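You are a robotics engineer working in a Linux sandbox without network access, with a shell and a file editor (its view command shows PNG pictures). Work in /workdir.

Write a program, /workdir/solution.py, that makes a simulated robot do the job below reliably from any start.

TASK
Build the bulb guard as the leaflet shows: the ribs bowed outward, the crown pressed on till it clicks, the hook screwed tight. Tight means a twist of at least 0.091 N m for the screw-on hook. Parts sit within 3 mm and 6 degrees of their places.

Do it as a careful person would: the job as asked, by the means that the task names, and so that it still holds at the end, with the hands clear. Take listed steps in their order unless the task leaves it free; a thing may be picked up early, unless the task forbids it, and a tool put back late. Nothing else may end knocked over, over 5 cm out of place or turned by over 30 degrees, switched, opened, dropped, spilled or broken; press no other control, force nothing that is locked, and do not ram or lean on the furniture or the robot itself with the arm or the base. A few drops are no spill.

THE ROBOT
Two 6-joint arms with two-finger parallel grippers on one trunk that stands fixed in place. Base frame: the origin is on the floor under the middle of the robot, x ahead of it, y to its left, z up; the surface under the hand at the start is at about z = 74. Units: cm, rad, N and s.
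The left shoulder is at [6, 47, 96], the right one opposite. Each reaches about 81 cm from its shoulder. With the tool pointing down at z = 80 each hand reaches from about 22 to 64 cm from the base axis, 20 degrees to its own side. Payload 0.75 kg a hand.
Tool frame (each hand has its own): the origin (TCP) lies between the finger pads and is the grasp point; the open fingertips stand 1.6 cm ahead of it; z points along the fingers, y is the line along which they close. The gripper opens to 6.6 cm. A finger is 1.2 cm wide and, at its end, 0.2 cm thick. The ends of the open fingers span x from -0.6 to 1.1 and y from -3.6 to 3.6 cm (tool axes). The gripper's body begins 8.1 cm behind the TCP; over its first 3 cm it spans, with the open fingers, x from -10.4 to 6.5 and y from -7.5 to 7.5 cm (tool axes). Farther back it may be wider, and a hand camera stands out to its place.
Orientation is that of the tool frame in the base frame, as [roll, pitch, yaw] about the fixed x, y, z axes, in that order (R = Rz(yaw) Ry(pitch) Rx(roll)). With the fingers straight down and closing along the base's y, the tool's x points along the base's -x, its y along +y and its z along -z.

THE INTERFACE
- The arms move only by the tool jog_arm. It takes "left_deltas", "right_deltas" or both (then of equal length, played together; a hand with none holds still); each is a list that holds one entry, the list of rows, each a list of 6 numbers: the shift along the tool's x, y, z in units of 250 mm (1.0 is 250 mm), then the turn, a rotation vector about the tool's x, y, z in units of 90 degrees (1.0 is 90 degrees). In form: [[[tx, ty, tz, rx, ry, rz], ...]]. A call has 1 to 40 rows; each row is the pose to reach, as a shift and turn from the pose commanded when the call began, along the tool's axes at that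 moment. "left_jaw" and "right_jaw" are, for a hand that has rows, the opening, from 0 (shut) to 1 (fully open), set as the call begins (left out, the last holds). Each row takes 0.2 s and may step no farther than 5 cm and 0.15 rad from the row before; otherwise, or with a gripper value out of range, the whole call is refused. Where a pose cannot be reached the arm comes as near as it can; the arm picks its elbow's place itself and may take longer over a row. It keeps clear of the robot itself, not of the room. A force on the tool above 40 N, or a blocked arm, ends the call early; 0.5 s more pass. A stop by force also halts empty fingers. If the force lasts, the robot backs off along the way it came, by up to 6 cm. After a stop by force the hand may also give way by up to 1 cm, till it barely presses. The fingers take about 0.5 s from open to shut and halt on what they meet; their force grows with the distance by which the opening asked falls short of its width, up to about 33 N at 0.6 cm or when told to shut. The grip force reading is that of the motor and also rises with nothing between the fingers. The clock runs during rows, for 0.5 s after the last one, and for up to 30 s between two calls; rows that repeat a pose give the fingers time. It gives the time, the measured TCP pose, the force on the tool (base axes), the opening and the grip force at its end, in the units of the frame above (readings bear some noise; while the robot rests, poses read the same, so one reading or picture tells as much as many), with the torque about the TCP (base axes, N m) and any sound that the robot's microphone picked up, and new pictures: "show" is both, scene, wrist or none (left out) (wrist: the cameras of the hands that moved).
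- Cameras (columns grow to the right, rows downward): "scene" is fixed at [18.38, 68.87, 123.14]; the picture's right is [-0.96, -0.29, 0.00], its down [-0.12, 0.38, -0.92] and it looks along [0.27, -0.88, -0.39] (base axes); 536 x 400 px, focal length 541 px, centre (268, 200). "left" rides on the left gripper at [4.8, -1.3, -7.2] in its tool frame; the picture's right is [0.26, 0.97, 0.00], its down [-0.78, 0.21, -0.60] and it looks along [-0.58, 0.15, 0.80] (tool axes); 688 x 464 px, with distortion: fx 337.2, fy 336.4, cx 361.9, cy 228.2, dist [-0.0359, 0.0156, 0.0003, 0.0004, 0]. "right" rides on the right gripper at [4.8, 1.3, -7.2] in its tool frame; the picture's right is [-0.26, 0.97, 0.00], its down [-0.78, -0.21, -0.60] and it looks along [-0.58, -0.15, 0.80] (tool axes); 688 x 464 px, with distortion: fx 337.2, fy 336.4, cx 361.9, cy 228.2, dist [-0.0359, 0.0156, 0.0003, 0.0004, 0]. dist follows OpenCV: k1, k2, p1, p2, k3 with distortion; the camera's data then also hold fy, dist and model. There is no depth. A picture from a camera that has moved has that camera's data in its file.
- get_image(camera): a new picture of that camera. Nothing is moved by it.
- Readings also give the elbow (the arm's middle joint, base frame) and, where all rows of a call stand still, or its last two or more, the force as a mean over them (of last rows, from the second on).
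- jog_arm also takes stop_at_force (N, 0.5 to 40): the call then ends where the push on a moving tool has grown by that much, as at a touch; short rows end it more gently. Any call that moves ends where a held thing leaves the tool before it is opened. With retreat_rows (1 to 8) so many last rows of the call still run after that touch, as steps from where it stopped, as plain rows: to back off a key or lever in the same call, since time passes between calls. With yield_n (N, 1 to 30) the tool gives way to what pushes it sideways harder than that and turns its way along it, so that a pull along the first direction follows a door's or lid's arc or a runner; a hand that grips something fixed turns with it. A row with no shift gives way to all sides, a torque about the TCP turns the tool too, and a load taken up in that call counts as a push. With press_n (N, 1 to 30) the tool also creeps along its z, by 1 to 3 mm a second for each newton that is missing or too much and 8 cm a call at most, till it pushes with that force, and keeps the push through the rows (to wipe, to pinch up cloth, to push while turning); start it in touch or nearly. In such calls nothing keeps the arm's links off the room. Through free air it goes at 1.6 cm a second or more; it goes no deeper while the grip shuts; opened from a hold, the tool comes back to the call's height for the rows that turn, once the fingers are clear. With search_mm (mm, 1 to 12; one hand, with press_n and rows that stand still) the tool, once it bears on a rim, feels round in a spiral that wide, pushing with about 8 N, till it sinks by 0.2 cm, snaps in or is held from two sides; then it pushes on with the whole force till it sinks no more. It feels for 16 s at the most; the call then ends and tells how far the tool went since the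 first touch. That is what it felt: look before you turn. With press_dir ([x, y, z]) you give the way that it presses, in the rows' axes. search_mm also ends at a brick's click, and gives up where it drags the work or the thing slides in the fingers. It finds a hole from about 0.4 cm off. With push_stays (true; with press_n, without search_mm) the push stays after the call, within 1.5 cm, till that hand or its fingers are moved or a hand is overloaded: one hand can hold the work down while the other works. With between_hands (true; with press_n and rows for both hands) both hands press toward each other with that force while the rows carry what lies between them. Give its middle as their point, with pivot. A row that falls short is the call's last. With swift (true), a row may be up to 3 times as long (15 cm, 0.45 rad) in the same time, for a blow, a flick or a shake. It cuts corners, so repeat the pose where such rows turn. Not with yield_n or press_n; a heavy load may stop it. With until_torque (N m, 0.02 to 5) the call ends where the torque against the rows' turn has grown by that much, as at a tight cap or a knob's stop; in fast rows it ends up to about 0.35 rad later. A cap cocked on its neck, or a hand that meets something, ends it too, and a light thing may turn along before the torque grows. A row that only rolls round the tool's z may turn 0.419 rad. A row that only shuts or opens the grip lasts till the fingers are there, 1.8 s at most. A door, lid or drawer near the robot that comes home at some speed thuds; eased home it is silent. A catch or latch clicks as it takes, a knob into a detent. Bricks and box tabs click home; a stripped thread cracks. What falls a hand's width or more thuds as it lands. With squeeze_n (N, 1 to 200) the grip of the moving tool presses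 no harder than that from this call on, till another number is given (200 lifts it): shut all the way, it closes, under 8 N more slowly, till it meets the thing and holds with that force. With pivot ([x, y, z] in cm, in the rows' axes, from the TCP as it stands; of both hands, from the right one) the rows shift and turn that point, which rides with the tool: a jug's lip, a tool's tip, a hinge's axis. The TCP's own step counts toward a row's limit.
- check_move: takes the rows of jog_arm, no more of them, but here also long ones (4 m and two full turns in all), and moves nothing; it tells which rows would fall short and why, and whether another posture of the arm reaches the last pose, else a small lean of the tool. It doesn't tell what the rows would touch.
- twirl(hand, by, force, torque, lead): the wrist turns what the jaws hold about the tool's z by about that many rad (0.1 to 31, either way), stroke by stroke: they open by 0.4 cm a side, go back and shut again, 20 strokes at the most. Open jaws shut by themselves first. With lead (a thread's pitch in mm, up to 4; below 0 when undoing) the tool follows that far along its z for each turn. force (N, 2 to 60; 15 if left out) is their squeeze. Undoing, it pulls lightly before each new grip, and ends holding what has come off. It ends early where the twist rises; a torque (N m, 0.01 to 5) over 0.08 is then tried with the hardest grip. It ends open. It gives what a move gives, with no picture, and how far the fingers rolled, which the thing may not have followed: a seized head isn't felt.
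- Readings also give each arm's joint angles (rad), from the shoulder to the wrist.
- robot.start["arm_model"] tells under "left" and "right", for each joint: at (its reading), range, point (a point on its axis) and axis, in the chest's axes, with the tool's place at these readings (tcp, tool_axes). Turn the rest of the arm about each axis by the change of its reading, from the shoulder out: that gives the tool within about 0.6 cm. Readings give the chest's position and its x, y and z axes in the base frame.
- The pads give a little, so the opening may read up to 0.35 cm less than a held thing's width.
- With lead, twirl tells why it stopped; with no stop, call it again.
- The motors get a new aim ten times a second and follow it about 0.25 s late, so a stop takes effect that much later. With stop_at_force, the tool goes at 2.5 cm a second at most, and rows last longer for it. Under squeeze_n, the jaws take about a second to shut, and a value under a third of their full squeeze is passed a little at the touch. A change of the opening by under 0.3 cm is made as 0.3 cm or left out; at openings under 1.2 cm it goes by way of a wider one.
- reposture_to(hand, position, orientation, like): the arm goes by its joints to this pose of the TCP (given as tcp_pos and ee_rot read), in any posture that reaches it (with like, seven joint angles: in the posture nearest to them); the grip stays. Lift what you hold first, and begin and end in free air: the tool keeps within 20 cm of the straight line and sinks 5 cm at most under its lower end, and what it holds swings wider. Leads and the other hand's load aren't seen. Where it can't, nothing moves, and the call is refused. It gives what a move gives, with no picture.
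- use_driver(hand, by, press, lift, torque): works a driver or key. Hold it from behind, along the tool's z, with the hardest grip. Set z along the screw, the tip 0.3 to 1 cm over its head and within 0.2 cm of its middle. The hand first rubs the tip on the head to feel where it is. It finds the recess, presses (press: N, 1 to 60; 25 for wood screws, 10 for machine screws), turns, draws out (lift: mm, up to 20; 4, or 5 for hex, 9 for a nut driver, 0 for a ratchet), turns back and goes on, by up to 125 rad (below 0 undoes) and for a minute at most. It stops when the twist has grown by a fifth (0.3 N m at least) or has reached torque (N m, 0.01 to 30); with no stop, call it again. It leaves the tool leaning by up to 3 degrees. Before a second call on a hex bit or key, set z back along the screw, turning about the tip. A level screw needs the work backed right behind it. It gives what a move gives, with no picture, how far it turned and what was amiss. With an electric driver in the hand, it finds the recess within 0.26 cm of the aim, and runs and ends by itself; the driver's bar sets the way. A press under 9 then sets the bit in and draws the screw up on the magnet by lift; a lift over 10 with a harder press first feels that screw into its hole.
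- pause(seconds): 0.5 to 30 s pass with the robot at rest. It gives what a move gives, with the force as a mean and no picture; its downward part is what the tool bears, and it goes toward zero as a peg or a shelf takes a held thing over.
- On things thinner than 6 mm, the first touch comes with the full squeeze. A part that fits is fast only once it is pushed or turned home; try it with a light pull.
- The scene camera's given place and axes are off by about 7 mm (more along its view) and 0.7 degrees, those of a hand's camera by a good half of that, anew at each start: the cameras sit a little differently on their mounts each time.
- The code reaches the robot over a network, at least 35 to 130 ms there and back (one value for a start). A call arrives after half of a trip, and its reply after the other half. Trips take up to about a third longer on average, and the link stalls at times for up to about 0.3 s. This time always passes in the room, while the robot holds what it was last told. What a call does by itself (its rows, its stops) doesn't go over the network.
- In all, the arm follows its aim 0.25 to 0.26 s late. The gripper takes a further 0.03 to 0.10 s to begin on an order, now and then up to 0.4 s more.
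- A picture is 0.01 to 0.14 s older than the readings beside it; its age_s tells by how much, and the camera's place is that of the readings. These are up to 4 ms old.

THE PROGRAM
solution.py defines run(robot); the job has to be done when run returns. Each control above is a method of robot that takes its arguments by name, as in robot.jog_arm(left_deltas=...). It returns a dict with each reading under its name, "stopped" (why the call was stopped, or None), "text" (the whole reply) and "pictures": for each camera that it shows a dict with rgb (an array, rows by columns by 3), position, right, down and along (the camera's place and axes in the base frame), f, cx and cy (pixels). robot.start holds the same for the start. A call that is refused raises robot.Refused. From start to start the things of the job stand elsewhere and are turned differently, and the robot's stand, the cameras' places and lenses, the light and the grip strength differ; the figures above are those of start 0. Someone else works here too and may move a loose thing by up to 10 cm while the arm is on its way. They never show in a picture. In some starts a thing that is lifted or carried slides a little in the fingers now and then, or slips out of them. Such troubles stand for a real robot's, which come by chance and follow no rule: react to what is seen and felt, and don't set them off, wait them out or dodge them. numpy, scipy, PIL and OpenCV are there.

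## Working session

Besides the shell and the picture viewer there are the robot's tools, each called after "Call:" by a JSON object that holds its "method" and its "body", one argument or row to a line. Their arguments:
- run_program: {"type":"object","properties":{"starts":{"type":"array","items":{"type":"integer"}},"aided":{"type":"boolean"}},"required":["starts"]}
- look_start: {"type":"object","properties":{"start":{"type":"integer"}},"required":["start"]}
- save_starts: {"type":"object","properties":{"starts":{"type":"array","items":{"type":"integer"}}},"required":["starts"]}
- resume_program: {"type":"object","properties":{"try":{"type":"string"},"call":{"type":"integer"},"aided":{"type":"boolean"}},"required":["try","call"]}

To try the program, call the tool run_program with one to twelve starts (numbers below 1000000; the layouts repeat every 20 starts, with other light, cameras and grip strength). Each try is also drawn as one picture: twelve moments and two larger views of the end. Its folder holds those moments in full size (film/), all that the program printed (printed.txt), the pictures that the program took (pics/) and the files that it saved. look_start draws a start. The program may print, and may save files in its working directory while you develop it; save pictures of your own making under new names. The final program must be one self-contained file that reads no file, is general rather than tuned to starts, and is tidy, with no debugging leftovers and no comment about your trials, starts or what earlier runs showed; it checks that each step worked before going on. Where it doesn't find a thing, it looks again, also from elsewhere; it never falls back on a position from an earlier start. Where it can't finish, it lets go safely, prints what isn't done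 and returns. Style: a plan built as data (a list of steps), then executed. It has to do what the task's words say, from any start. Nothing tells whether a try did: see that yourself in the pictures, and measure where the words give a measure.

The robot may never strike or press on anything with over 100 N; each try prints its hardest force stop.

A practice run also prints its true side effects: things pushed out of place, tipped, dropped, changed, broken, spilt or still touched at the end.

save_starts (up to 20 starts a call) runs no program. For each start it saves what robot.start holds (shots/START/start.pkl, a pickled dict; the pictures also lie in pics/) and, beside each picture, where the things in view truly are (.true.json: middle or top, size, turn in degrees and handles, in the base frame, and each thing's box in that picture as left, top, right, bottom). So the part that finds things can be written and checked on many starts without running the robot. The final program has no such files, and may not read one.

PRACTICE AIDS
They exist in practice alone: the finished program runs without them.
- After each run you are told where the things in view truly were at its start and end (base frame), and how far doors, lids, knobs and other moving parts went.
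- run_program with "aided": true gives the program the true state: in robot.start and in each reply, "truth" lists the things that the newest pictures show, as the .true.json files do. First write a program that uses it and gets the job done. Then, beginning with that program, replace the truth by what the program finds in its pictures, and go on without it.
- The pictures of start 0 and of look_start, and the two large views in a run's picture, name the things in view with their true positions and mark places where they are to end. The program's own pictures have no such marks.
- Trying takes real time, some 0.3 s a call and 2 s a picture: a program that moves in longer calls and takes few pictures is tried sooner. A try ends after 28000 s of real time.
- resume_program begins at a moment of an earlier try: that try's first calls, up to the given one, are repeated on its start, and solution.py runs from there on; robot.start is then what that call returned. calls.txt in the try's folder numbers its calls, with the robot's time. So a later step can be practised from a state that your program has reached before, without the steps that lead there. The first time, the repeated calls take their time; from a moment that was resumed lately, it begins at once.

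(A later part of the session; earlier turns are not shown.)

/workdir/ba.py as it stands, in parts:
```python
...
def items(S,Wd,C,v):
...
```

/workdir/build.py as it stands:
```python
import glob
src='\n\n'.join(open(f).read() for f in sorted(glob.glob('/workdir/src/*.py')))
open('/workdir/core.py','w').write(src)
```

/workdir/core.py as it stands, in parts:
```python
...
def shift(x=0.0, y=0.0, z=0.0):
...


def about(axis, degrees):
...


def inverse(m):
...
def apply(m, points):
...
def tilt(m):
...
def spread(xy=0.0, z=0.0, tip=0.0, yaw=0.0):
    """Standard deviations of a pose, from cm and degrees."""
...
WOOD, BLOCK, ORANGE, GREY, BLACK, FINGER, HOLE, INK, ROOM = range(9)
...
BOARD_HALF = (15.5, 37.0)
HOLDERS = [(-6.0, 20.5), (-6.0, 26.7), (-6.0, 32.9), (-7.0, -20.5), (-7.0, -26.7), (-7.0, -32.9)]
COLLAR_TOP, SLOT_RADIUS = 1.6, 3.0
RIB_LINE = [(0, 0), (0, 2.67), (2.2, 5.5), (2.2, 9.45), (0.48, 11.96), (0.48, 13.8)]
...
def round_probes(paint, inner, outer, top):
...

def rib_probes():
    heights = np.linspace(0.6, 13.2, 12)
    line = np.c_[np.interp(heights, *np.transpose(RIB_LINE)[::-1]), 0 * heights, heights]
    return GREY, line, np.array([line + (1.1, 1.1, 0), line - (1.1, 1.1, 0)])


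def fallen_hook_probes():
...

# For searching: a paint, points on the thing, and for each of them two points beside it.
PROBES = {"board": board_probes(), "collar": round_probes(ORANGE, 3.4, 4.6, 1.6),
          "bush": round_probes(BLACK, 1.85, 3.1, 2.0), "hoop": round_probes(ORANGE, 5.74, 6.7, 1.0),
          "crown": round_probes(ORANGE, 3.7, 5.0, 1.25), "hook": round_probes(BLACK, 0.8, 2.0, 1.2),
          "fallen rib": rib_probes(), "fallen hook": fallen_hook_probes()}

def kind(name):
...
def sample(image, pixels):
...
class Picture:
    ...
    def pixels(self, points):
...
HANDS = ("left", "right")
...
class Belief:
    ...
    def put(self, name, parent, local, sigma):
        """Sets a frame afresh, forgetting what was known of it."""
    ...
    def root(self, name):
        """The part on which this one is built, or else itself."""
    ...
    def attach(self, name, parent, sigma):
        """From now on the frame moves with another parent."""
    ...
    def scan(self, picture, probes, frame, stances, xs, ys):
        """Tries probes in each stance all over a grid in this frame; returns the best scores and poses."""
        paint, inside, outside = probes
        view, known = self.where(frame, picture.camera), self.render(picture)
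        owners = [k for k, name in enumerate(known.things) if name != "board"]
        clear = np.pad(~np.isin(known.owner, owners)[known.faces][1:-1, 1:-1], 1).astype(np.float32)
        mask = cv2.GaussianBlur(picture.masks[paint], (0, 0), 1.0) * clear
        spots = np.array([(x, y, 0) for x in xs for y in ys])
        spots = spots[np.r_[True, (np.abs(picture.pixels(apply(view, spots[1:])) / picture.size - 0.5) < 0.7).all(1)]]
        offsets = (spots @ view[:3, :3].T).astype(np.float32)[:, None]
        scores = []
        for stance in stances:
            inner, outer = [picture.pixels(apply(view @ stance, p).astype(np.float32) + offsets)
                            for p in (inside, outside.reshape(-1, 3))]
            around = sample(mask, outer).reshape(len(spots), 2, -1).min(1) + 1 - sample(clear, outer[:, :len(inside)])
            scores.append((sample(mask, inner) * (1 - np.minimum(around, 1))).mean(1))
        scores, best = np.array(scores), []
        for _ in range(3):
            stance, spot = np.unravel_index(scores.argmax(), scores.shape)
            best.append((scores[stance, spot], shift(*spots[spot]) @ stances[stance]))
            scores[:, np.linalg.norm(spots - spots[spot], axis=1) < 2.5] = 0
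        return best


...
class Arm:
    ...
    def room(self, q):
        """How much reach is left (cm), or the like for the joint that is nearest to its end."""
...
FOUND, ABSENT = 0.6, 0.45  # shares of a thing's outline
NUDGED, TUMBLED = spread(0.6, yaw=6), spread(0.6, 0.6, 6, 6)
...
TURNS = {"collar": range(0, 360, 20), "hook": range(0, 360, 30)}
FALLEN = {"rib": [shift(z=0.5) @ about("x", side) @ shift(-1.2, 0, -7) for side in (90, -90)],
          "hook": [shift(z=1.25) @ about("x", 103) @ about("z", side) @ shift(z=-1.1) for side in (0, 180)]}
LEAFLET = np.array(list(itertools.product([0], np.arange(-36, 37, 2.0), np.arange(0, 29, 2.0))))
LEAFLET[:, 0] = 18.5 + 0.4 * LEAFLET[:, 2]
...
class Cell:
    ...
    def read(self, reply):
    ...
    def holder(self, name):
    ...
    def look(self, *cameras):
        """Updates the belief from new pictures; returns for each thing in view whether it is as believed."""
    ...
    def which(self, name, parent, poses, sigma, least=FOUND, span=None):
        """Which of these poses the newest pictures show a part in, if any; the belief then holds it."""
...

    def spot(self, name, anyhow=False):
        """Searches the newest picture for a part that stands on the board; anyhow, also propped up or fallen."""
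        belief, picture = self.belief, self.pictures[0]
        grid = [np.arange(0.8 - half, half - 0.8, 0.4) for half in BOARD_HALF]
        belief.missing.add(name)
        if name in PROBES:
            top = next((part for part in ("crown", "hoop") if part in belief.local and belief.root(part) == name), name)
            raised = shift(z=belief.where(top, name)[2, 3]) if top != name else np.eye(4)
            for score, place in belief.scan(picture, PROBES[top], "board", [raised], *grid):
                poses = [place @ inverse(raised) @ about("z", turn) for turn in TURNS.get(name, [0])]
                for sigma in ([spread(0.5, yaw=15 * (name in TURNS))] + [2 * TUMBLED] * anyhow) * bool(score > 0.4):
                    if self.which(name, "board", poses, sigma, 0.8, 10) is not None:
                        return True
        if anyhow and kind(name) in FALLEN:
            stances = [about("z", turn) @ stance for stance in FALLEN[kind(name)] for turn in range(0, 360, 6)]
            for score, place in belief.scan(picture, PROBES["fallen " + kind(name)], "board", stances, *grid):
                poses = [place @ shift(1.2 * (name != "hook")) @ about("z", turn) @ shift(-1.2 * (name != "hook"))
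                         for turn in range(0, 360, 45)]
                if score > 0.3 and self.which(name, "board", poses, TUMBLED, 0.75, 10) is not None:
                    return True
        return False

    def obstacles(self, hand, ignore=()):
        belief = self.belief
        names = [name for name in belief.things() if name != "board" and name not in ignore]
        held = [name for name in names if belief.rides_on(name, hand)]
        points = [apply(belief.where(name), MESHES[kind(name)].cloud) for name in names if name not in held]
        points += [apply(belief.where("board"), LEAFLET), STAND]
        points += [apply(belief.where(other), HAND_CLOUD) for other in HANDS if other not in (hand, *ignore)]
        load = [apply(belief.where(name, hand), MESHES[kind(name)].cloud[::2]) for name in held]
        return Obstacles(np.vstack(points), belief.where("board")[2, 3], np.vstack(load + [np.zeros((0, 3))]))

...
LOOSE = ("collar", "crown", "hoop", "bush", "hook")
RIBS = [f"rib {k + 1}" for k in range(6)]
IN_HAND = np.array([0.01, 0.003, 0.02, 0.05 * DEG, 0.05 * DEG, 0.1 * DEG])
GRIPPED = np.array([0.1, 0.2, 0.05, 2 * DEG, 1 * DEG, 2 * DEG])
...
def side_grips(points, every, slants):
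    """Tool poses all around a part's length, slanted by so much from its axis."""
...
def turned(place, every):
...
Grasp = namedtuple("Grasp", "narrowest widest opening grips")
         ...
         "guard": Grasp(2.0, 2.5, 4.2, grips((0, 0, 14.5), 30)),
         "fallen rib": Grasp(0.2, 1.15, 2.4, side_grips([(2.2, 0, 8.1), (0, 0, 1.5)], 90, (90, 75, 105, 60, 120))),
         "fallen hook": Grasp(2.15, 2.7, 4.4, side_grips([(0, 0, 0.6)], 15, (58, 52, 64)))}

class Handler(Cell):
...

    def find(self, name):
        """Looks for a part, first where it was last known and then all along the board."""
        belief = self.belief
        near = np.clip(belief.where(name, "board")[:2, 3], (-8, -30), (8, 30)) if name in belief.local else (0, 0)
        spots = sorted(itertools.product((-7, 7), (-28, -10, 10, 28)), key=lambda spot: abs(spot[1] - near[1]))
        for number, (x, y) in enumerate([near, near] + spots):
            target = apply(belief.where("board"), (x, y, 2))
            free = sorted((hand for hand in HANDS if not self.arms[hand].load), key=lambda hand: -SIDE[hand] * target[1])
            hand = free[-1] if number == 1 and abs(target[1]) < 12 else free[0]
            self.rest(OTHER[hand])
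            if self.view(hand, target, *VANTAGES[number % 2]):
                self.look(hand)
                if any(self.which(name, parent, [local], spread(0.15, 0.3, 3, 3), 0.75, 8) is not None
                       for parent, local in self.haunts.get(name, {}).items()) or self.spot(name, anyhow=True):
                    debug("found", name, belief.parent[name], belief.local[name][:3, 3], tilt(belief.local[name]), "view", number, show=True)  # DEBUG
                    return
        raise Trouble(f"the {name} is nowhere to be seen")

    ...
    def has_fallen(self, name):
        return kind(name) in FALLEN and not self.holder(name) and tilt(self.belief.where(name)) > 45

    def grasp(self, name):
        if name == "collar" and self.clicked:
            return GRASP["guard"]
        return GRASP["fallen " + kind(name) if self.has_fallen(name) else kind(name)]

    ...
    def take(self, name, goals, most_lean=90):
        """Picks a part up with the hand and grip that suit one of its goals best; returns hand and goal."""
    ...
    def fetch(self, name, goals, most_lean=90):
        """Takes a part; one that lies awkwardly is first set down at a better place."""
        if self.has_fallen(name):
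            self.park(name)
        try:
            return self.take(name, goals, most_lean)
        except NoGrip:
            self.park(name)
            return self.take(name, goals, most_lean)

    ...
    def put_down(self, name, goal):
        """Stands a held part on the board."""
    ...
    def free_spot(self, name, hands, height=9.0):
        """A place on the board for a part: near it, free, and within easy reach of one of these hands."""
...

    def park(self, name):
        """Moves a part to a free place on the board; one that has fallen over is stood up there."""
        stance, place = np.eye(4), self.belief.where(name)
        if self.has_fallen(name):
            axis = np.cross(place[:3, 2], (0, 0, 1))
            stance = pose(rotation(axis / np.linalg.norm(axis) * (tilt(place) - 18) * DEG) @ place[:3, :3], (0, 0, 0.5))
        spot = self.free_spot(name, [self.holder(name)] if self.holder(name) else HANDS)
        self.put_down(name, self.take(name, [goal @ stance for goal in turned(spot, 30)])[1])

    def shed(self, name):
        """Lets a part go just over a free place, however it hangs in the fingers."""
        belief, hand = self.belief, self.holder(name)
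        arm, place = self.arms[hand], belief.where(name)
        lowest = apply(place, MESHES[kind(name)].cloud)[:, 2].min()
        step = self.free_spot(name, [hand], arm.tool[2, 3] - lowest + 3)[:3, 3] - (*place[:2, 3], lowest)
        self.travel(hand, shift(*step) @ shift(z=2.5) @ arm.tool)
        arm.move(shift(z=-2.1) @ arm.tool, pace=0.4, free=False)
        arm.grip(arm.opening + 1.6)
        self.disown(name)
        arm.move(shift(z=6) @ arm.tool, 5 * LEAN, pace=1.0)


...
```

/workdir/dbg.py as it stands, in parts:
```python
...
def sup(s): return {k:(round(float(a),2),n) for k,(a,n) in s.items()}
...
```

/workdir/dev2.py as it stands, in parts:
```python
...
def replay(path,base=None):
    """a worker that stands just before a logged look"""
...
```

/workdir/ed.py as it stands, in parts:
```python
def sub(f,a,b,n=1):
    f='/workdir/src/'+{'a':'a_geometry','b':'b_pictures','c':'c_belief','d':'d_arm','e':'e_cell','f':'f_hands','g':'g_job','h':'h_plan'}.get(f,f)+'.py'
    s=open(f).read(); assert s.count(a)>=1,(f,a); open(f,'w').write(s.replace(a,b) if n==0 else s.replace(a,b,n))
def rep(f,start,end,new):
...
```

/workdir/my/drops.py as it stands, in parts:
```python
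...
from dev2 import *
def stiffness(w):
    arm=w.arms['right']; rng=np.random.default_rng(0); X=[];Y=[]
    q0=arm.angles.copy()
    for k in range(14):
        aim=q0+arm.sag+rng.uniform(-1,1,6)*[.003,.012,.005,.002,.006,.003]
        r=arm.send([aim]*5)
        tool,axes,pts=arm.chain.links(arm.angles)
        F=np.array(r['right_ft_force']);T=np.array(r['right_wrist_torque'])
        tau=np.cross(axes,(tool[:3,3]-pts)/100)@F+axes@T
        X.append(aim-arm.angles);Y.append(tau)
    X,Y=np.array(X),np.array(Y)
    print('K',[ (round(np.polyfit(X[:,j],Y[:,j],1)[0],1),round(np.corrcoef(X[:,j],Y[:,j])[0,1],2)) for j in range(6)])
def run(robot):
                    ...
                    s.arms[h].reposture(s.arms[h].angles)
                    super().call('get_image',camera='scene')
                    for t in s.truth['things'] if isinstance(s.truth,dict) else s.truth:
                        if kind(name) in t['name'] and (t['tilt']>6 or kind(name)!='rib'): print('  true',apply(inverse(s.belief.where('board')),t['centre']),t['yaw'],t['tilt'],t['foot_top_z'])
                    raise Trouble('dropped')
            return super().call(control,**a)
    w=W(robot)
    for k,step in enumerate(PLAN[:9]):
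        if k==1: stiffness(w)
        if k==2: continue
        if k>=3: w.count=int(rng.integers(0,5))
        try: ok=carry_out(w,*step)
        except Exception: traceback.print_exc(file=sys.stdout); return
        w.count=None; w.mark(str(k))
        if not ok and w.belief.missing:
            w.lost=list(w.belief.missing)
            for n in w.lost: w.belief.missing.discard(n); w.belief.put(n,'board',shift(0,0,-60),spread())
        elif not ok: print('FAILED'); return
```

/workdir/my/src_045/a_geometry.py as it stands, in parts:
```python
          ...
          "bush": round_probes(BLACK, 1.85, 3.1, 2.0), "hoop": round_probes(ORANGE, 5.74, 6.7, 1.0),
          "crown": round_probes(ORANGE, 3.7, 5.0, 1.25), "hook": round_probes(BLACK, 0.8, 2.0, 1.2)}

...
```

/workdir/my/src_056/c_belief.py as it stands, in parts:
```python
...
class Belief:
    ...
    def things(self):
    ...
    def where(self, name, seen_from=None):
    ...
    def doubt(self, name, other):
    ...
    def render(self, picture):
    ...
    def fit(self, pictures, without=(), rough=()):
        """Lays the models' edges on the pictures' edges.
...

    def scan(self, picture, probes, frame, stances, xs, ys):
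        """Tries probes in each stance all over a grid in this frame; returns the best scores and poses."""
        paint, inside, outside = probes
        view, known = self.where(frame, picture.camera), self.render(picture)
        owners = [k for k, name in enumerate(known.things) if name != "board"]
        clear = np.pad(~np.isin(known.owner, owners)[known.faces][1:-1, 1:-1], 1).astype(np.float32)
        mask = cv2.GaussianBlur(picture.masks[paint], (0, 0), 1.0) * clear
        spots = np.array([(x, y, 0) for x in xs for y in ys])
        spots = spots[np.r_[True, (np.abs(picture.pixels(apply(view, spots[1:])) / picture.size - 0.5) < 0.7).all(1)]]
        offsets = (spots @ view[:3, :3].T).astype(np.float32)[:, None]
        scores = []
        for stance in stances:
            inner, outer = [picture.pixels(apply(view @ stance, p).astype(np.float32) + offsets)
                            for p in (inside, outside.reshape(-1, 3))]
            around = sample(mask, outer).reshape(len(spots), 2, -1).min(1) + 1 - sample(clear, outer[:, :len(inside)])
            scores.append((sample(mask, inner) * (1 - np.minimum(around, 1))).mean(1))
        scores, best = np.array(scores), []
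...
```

View /workdir/my/m1.jpg

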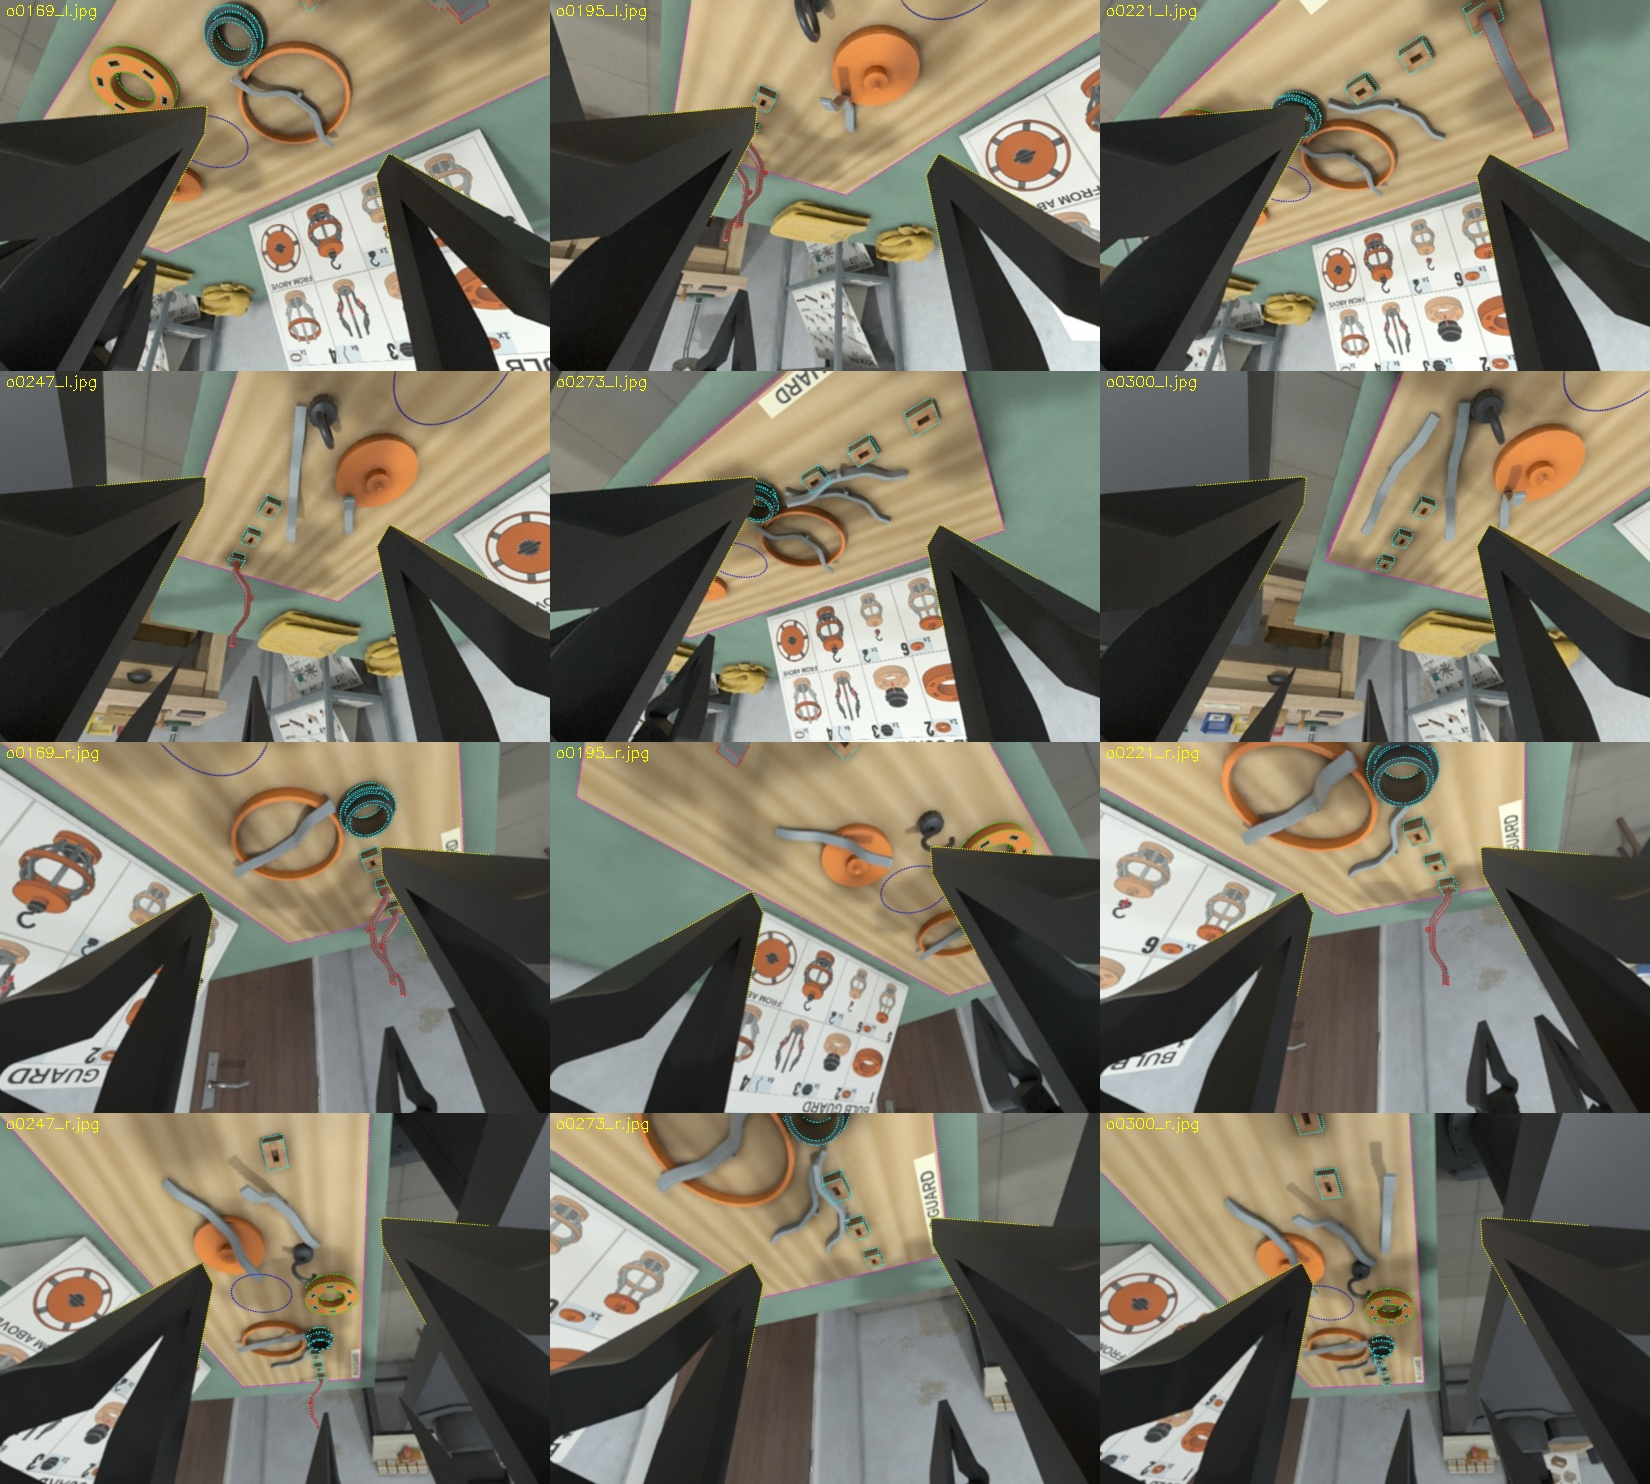

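```bash
cd /workdir && cat ed.py && cat > my/e60.py <<'EOF'
from ed import *
rep('a_geometry','def rib_probes():','# For searching: a paint','')
sub('a_geometry','''"hook": round_probes(BLACK, 0.8, 2.0, 1.2),
          "fallen rib": rib_probes(), "fallen hook": fallen_hook_probes()}''','''"hook": round_probes(BLACK, 0.8, 2.0, 1.2)}''')
sub('c_belief','''    def scan(self, picture, probes, frame, stances, xs, ys):
        """Tries probes in each stance all over a grid in this frame; returns the best scores and poses."""
        paint, inside, outside = probes
        view, known = self.where(frame, picture.camera), self.render(picture)
        owners = [k for k, name in enumerate(known.things) if name != "board"]
        clear = np.pad(~np.isin(known.owner, owners)[known.faces][1:-1, 1:-1], 1).astype(np.float32)
''','''    def clear(self, picture, bases=("board",)):
        """Where the picture shows no known thing but these."""
        known = self.render(picture)
        owners = [k for k, name in enumerate(known.things) if name not in bases]
        return np.pad(~np.isin(known.owner, owners)[known.faces][1:-1, 1:-1], 1).astype(np.float32)

    def scan(self, picture, probes, frame, stances, xs, ys):
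        """Tries probes in each stance all over a grid in this frame; returns the best scores and poses."""
        paint, inside, outside = probes
        view, clear = self.where(frame, picture.camera), self.clear(picture)
''')
s=open('/workdir/src/c_belief.py').read().rstrip('\n')+'''

    def lying_ribs(self, pictures):
        """The poses in which a rib best fills the space over the board that is grey in all the pictures."""
        step, heights = 0.3, np.linspace(0.3, 13.5, 14)
        space = np.stack(np.meshgrid(np.arange(-27, 22, step), np.arange(-48, 48, step), np.arange(-6, 12, step),
                                     indexing="ij"), -1).astype(np.float32)
        grey = np.ones(space.shape[:3], np.float32)
        for picture in pictures:
            unknown = self.clear(picture, set(self.things()) - {*RIBS})
            mask = cv2.GaussianBlur(cv2.dilate(picture.masks[GREY], None), (0, 0), 1.0) * unknown + 0.3 * (1 - unknown)
            view = self.where("board", picture.camera).astype(np.float32)
            grey *= [sample(mask, picture.pixels(apply(view, slab))) for slab in space]
        on_board = (np.abs(space[..., :2]) < BOARD_HALF).all(-1)
        grey *= (space[..., 2] > np.where(on_board, -0.2, -2.3)) & (space[..., 0] < BOARD_HALF[0] + 1)
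        middles = np.flatnonzero((grey > 0.5) & (np.abs(space - (-1.5, 0, 2)) < (17.5, 40, 3.8)).all(-1))
        middles = middles[::len(middles) // 4000 + 1]
        line = np.c_[np.interp(heights, *np.transpose(RIB_LINE)[::-1]), 0 * heights, heights]
        found = {}
        for yaw, tip, roll in itertools.product(range(0, 360, 4), range(60, 121, 6), range(0, 360, 30)) if len(middles) else ():
            stance = about("z", yaw) @ about("y", tip) @ about("z", roll) @ shift(-2.2, 0, -7.5)
            offsets = np.round(apply(stance, line) / step).astype(int) @ grey.strides // grey.itemsize
            scores = np.take(grey, middles[:, None] + offsets, mode="clip").mean(1)
            rival = (yaw // 30, roll // 90)
            if scores.max() > found.get(rival, (0.45,))[0]:
                found[rival] = (scores.max(), shift(*space.reshape(-1, 3)[middles[scores.argmax()]]) @ stance)
        return [place for _, place in sorted(found.values(), key=lambda entry: -entry[0])[:8]]
'''
open('/workdir/src/c_belief.py','w').write(s)
sub('f_hands','''RIBS = [f"rib {k + 1}" for k in range(6)]
''','')
sub('a_geometry','''COLLAR_TOP, SLOT_RADIUS''','''RIBS = [f"rib {k + 1}" for k in range(6)]
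COLLAR_TOP, SLOT_RADIUS''')
rep('e_cell','FALLEN = {','LEAFLET = ','')
rep('e_cell','        if anyhow and kind(name) in FALLEN:','        return False\n\n    def obstacles','')
EOF
PYTHONPATH=/workdir python3 my/e60.py && python3 build.py && cat > t25.py <<'EOF'
from dev2 import *
import re,time,sys
ims=[]
for s in (2,3,5,8):
    truth=[]
    for l in open('runs/057_start%d/printed.txt'%s):
        m=re.match(r'(rib \d) from .* to \[(.*?)\] (\S+) (\S+) .*look (\d+)',l)
        if not m: continue
        name=m[1]; c=np.array(m[2].split(),float); truth.append((c,float(m[4])))
        w=replay('runs/057_start%d/l%04d.pkl'%(s,int(m[5]))); w.belief=b=w.post
        t0=time.time(); poses=b.lying_ribs(w.pictures); t1=time.time()
        k=w.which(name,'board',poses,TUMBLED*0.5,0.7,6)
        if k is None: print(s,name,'NOT FOUND',len(poses),round(t1-t0,1)); continue
        L=b.local[name]; mid=apply(L,(1.35,0,6.9)); j=np.argmin([np.linalg.norm(mid-c) for c,_ in truth])
        seen=b.fit(w.pictures)
        print(s,name,k,len(poses),'which',j-len(truth)+1,mid-truth[j][0],round(tilt(L)),truth[j][1],sup({name:seen[name]}),b.doubt(name,'board')/spread(1,1,1,1),round(t1-t0,1),round(time.time()-t1,1),flush=True)
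EOF
timeout 550 python3 t25.py
```

```text
def sub(f,a,b,n=1):
    f='/workdir/src/'+{'a':'a_geometry','b':'b_pictures','c':'c_belief','d':'d_arm','e':'e_cell','f':'f_hands','g':'g_job','h':'h_plan'}.get(f,f)+'.py'
    s=open(f).read(); assert s.count(a)>=1,(f,a); open(f,'w').write(s.replace(a,b) if n==0 else s.replace(a,b,n))
def rep(f,start,end,new):
    f='/workdir/src/'+{'a':'a_geometry','b':'b_pictures','c':'c_belief','d':'d_arm','e':'e_cell','f':'f_hands','g':'g_job','h':'h_plan'}.get(f,f)+'.py'
    s=open(f).read(); a=s.index(start); b=s.index(end,a+1) if end else len(s); open(f,'w').write(s[:a]+new+s[b:])
2 rib 1 0 8 which 0 [ 0.73 -0.47 -0.06] 89 88.0 {'rib 1': (0.96, 163)} [0.03 0.03 0.02 0.21 0.2  0.8 ] 17.6 9.8
2 rib 4 6 8 which 0 [14.01 10.9   0.98] 68 117.0 {'rib 4': (0.78, 95)} [0.27 0.02 0.12 0.25 2.15 0.9 ] 13.8 11.6
2 rib 2 2 8 which -2 [12.53 -4.21  1.93] 68 88.0 {'rib 2': (0.94, 54)} [0.2  0.05 0.23 0.26 0.95 1.05] 19.5 11.5
2 rib 5 0 8 which 0 [ 0.36 -0.41 -0.16] 67 67.0 {'rib 5': (0.95, 148)} [0.06 0.02 0.03 0.15 0.31 0.56] 18.0 11.5
2 rib 3 0 8 which 0 [ 0.77 -0.4  -0.16] 97 97.0 {'rib 3': (0.98, 205)} [0.03 0.05 0.03 0.29 0.2  0.75] 15.7 7.8
2 rib 6 0 8 which 0 [ 0.33 -0.25 -0.18] 67 67.0 {'rib 6': (0.96, 138)} [0.06 0.02 0.03 0.13 0.29 0.57] 15.5 7.4
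3 rib 1 0 8 which 0 [ 0.33  0.28 -0.13] 93 92.0 {'rib 1': (0.77, 231)} [0.04 0.03 0.03 0.18 0.23 0.66] 7.7 8.3
3 rib 4 NOT FOUND 8 6.4
3 rib 2 6 8 which -2 [11.97 -1.42  3.42] 62 92.0 {'rib 2': (0.86, 59)} [0.17 0.07 0.16 0.42 1.28 1.47] 13.9 9.4
3 rib 5 0 8 which 0 [ 0.36  0.16 -0.18] 67 67.0 {'rib 5': (0.99, 175)} [0.03 0.02 0.03 0.16 0.21 0.58] 13.8 9.6
3 rib 3 1 8 which -4 [ 15.71 -10.49   4.65] 119 92.0 {'rib 3': (0.8, 65)} [0.11 0.12 0.09 1.2  1.11 2.19] 8.5 7.8
3 rib 6 2 8 which -2 [ 0.34  0.17 -0.18] 67 67.0 {'rib 6': (0.98, 164)} [0.04 0.02 0.03 0.17 0.26 0.57] 11.2 6.8
5 rib 1 7 8 which 0 [ 11.4  -10.44   2.12] 66 67.0 {'rib 1': (0.99, 147)} [0.2  0.03 0.1  0.16 0.93 0.65] 17.9 11.2
5 rib 4 2 8 which 0 [13.33 10.74  2.13] 67 90.0 {'rib 4': (0.98, 121)} [0.26 0.02 0.15 0.15 1.65 0.75] 15.4 8.7
5 rib 2 5 8 which -1 [15.49 11.26  3.37] 120 90.0 {'rib 2': (0.8, 49)} [0.14 0.19 0.1  1.11 0.92 2.49] 9.8 9.8
5 rib 5 2 8 which -2 [10.96  9.22  4.19] 120 90.0 {'rib 5': (0.97, 120)} [0.17 0.02 0.13 0.16 1.97 0.61] 18.9 8.7
5 rib 3 0 8 which 0 [-0.24  0.28 -0.13] 90 90.0 {'rib 3': (0.95, 206)} [0.02 0.05 0.03 0.37 0.18 0.79] 16.0 8.9
5 rib 6 0 8 which 0 [ 0.21  0.32 -0.04] 103 103.0 {'rib 6': (0.95, 170)} [0.03 0.02 0.03 0.16 0.22 0.58] 15.0 7.8
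8 rib 1 0 8 which 0 [ 0.17  0.11 -0.07] 84 86.0 {'rib 1': (0.83, 140)} [0.04 0.03 0.03 0.45 0.23 1.54] 10.0 9.8
8 rib 4 0 8 which 0 [ 0.2  -0.   -0.08] 90 90.0 {'rib 4': (0.94, 225)} [0.02 0.03 0.02 0.24 0.18 0.77] 14.2 10.9
8 rib 2 1 8 which -2 [ 0.23  0.04 -0.14] 86 86.0 {'rib 2': (0.98, 170)} [0.04 0.03 0.02 0.27 0.18 1.06] 12.0 9.3
8 rib 5 4 8 which 0 [16.81  6.41  1.36] 72 103.0 {'rib 5': (0.78, 74)} [0.26 0.04 0.23 0.28 1.75 1.39] 15.6 10.1
8 rib 3 2 8 which 0 [ 0.03  0.08 -0.11] 67 67.0 {'rib 3': (0.84, 237)} [0.03 0.02 0.03 0.13 0.2  0.58] 18.0 8.9
```

```bash
cd /workdir && cat > my/e61.py <<'EOF'
from ed import *
rep('c_belief','    def clear(self, picture','        mask = cv2.GaussianBlur(picture.masks[paint], (0, 0), 1.0) * clear','''    def showing(self, picture, names):
        """Where the picture should show one of these things; None stands for the room."""
        known = self.render(picture)
        owners = [k - 1 for k, name in enumerate([None, *known.things]) if name in names]
        return np.pad(np.isin(known.owner, owners)[known.faces][1:-1, 1:-1], 1).astype(np.float32)

    def scan(self, picture, probes, frame, stances, xs, ys):
        """Tries probes in each stance all over a grid in this frame; returns the best scores and poses."""
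        paint, inside, outside = probes
        view, clear = self.where(frame, picture.camera), self.showing(picture, (None, "board"))
''')
rep('c_belief','    def lying_ribs(',None,'''    def lying_ribs(self, pictures):
        """The poses in which a rib best fills the space over the board that is grey in all the pictures."""
        step, heights = 0.3, np.linspace(0.3, 13.5, 14)
        axes = [np.arange(-half - 8, half + 8, step) for half in BOARD_HALF] + [np.arange(-4.5, 10, step)]
        space = np.stack(np.meshgrid(*axes, indexing="ij"), -1).astype(np.float32)
        grey = np.float32(space[..., 2] > -0.2)
        for picture in pictures:
            telling = cv2.erode(self.showing(picture, set(self.things()) - set(RIBS)), np.ones((7, 7)))
            mask = cv2.GaussianBlur(cv2.dilate(picture.masks[GREY], None), (0, 0), 1.0) * telling + 0.4 * (1 - telling)
            view = self.where("board", picture.camera)
            grey *= [sample(mask, picture.pixels(apply(view, slab))) for slab in space]
        middles = np.flatnonzero((grey > 0.35) & (grey * (space[..., 2] < 5) >= np.sort(grey.ravel())[-2500]))
        line = np.c_[np.interp(heights, *np.transpose(RIB_LINE)[::-1]), 0 * heights, heights]
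        found = {}
        for yaw, tip, roll in itertools.product(range(0, 360, 4), range(60, 121, 6), range(0, 360, 30)):
            stance = about("z", yaw) @ about("y", tip) @ about("z", roll) @ shift(-2.2, 0, -7.5)
            offsets = np.round(apply(stance, line) / step).astype(int) @ grey.strides // grey.itemsize
            scores = np.take(grey, middles[:, None] + offsets, mode="clip").mean(1)
            rival = (yaw // 30, roll // 90)
            if scores.max(initial=0) > found.get(rival, (0.45,))[0]:
                found[rival] = (scores.max(), shift(*space.reshape(-1, 3)[middles[scores.argmax()]]) @ stance)
        return [place for _, place in sorted(found.values(), key=lambda entry: -entry[0])[:6]]
''')
EOF
PYTHONPATH=/workdir python3 my/e61.py && python3 build.py && timeout 570 python3 t25.py
```

```text
2 rib 1 0 6 which 0 [ 0.74 -0.47 -0.06] 89 88.0 {'rib 1': (0.96, 160)} [0.03 0.03 0.02 0.21 0.2  0.8 ] 8.3 19.3
2 rib 4 NOT FOUND 6 9.2
2 rib 2 1 6 which -2 [ 0.74 -0.49 -0.07] 88 88.0 {'rib 2': (0.95, 193)} [0.03 0.02 0.02 0.14 0.2  0.55] 7.6 12.1
2 rib 5 0 6 which 0 [ 0.36 -0.41 -0.17] 66 67.0 {'rib 5': (0.95, 148)} [0.06 0.02 0.03 0.15 0.32 0.57] 9.3 13.8
2 rib 3 0 6 which 0 [ 0.77 -0.39 -0.17] 97 97.0 {'rib 3': (0.97, 205)} [0.03 0.05 0.03 0.29 0.2  0.76] 9.8 10.6
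2 rib 6 0 6 which 0 [ 0.33 -0.25 -0.18] 67 67.0 {'rib 6': (0.96, 144)} [0.06 0.02 0.03 0.13 0.29 0.57] 12.9 10.0
3 rib 1 0 6 which 0 [ 0.33  0.28 -0.13] 93 92.0 {'rib 1': (0.77, 232)} [0.04 0.03 0.03 0.18 0.23 0.66] 9.6 12.3
3 rib 4 NOT FOUND 0 7.7
3 rib 2 2 6 which -2 [ 0.27  0.21 -0.  ] 94 92.0 {'rib 2': (0.83, 176)} [0.05 0.04 0.05 0.17 0.28 0.59] 7.9 15.0
3 rib 5 0 6 which 0 [ 0.35  0.16 -0.19] 67 67.0 {'rib 5': (0.99, 174)} [0.03 0.02 0.03 0.16 0.21 0.58] 10.9 20.2
3 rib 3 NOT FOUND 0 8.5
3 rib 6 0 6 which -2 [ 0.34  0.17 -0.17] 67 67.0 {'rib 6': (0.98, 163)} [0.04 0.02 0.03 0.17 0.26 0.57] 12.2 7.8
5 rib 1 0 6 which 0 [-0.03  0.4  -0.13] 67 67.0 {'rib 1': (0.85, 252)} [0.03 0.02 0.03 0.12 0.2  0.55] 8.5 11.9
5 rib 4 0 6 which 0 [ 0.15  0.34 -0.1 ] 90 90.0 {'rib 4': (0.93, 203)} [0.02 0.04 0.02 0.26 0.18 0.79] 9.8 9.6
5 rib 2 NOT FOUND 0 5.6
5 rib 5 1 6 which 0 [ 0.09  0.3  -0.04] 103 103.0 {'rib 5': (0.96, 156)} [0.03 0.02 0.03 0.18 0.24 0.63] 7.8 7.7
5 rib 3 0 6 which 0 [-0.24  0.26 -0.12] 90 90.0 {'rib 3': (0.95, 212)} [0.02 0.05 0.03 0.36 0.18 0.79] 10.3 7.6
5 rib 6 0 6 which -2 [0.06 0.3  0.04] 104 103.0 {'rib 6': (0.9, 157)} [0.06 0.03 0.04 0.2  0.33 0.58] 9.4 6.6
8 rib 1 0 6 which 0 [ 0.16  0.12 -0.08] 84 86.0 {'rib 1': (0.83, 139)} [0.04 0.03 0.03 0.45 0.23 1.55] 7.0 7.3
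8 rib 4 0 6 which 0 [ 0.2  -0.   -0.08] 90 90.0 {'rib 4': (0.93, 225)} [0.02 0.03 0.02 0.24 0.18 0.78] 9.5 9.9
8 rib 2 1 6 which -2 [ 0.23  0.04 -0.13] 86 86.0 {'rib 2': (0.99, 171)} [0.04 0.03 0.02 0.27 0.18 1.05] 10.2 7.3
8 rib 5 0 6 which 0 [ 0.37  0.01 -0.05] 103 103.0 {'rib 5': (0.88, 183)} [0.02 0.02 0.03 0.17 0.17 0.66] 8.7 7.4
8 rib 3 0 6 which 0 [ 0.03  0.08 -0.11] 67 67.0 {'rib 3': (0.84, 235)} [0.03 0.02 0.03 0.13 0.2  0.59] 11.5 7.0
8 rib 6 0 6 which -2 [ 0.38  0.01 -0.04] 103 103.0 {'rib 6': (0.89, 180)} [0.02 0.03 0.03 0.18 0.16 0.64] 11.3 7.0
```

```bash
cd /workdir && python3 mont.py my/m1.jpg 3 0.36 runs/057_start3/o0{230,304}_l.jpg runs/057_start5/o0264_l.jpg runs/057_start3/o0{230,304}_r.jpg runs/057_start5/o0264_r.jpg
```

```text
(no output)
```

View /workdir/my/m1.jpg

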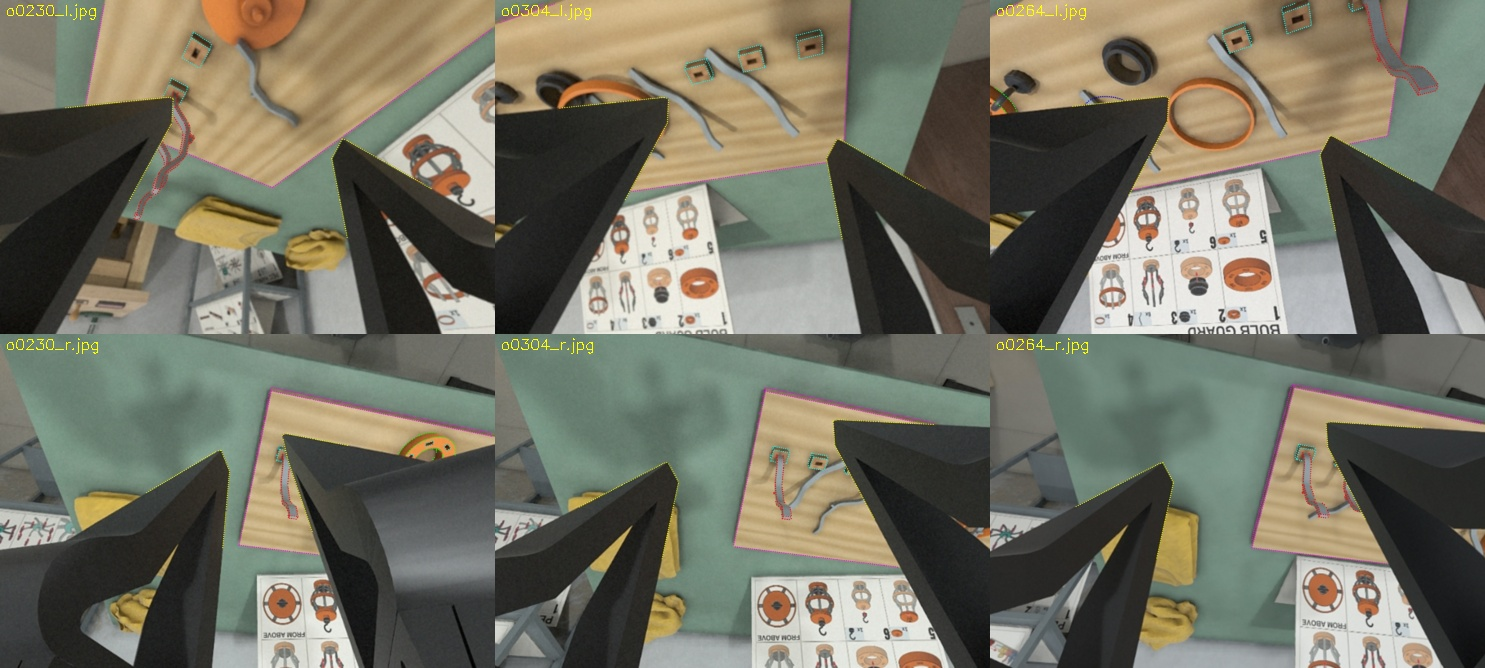

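```bash
cd /workdir && cat > my/e62.py <<'EOF'
from ed import *
sub('f_hands','''         "fallen rib": Grasp(0.2, 1.15, 2.4, side_grips([(2.2, 0, 8.1), (0, 0, 1.5)], 90, (90, 75, 105, 60, 120))),
         "fallen hook": Grasp(2.15, 2.7, 4.4, side_grips([(0, 0, 0.6)], 15, (58, 52, 64)))}''','''         "lying rib": Grasp(0.2, 1.15, 2.4, side_grips([(2.2, 0, 8.1), (0, 0, 1.5)], 90, (90, 75, 105, 60, 120)))}''')
sub('f_hands','''                if any(self.which(name, parent, [local], spread(0.15, 0.3, 3, 3), 0.75, 8) is not None
                       for parent, local in self.haunts.get(name, {}).items()) or self.spot(name, anyhow=True):
''','''                if (any(self.which(name, parent, [local], spread(0.15, 0.3, 3, 3), 0.75, 8) is not None
                        for parent, local in self.haunts.get(name, {}).items())
                        or (self.spot_lying(name, hand, target) if name in RIBS else self.spot(name, propped=True))):
''')
sub('f_hands','''    def find(self, name):''','''    def spot_lying(self, rib, hand, target):
        """Searches for a rib that lies near this point, in the newest picture and one from another side."""
        belief, former = self.belief, self.pictures[0]
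        belief.put("former camera", former.camera, np.eye(4), spread())
        belief.attach("former camera", "board", spread())
        former.camera = "former camera"
        if not self.view(hand, target, 28, (52, 62, 42), (-50, -35, -65, 50, 35)):
            return False
        self.look(hand)
        self.pictures.append(former)
        return self.which(rib, "board", belief.lying_ribs(self.pictures), TUMBLED / 2, 0.7, 6) is not None

    def find(self, name):''')
sub('f_hands','''        return kind(name) in FALLEN and not self.holder(name) and tilt(self.belief.where(name)) > 45''','''        return name in RIBS and not self.holder(name) and tilt(self.belief.where(name)) > 45''')
sub('f_hands','''GRASP["fallen " + kind(name) if self.has_fallen(name) else kind(name)]''','''GRASP["lying rib" if self.has_fallen(name) else kind(name)]''')
sub('f_hands','''        if self.has_fallen(name):
            self.park(name)
        try:''','''        try:''')
rep('f_hands','    def park(self, name):','    def shed(','''    def park(self, name):
        """Moves a part to a free place on the board."""
        spot = self.free_spot(name, [self.holder(name)] if self.holder(name) else HANDS)
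        self.put_down(name, self.take(name, turned(spot, 30))[1])

''')
rep('e_cell','    def spot(self, name','    def obstacles(','''    def spot(self, name, propped=False):
        """Searches the newest picture for a part that stands on the board, flat or also propped up."""
        belief, picture = self.belief, self.pictures[0]
        grid = [np.arange(0.8 - half, half - 0.8, 0.4) for half in BOARD_HALF]
        belief.missing.add(name)
        top = next((part for part in ("crown", "hoop") if part in belief.local and belief.root(part) == name), name)
        raised = shift(z=belief.where(top, name)[2, 3]) if top != name else np.eye(4)
        for score, place in belief.scan(picture, PROBES[top], "board", [raised], *grid):
            poses = [place @ inverse(raised) @ about("z", turn) for turn in TURNS.get(name, [0])]
            for sigma in ([spread(0.5, yaw=15 * (name in TURNS))] + [2 * TUMBLED] * propped) * bool(score > 0.4):
                if self.which(name, "board", poses, sigma, 0.8, 10) is not None:
                    return True
        return False

''')
EOF
PYTHONPATH=/workdir python3 my/e62.py && python3 build.py && cat my/full.py && cat res.sh && python3 - <<'EOF'
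s=open('/workdir/my/drops.py').read()
a=s.index('def stiffness'); b=s.index('def run')
s=s[:a]+s[b:]
s=s.replace("        if k==1: stiffness(w)\n","")
open('/workdir/my/drops.py','w').write(s)
EOF
cp my/drops.py solution.py
```

```text
import sys,time; sys.path.insert(0,'/workdir')
from dev2 import *
RESUME=None
UNTIL=99
def run(robot):
    w=make(Builder)(robot) if not RESUME else make(Builder).resume(robot,'/workdir/runs/%s/mark_%d.pkl'%RESUME[:2])
    for k,step in enumerate(PLAN[:UNTIL+1]):
        if RESUME and k<=RESUME[-1]: continue
        ok=carry_out(w,*step); w.mark(str(k))
        if not ok: print('FAILED',step[0]); w.give_up(); return
#!/bin/bash
# res.sh run mark until
sed "s/^RESUME=None/RESUME=('$1',$2)/; s/^UNTIL=99/UNTIL=${3:-99}/" my/full.py > solution.py
```

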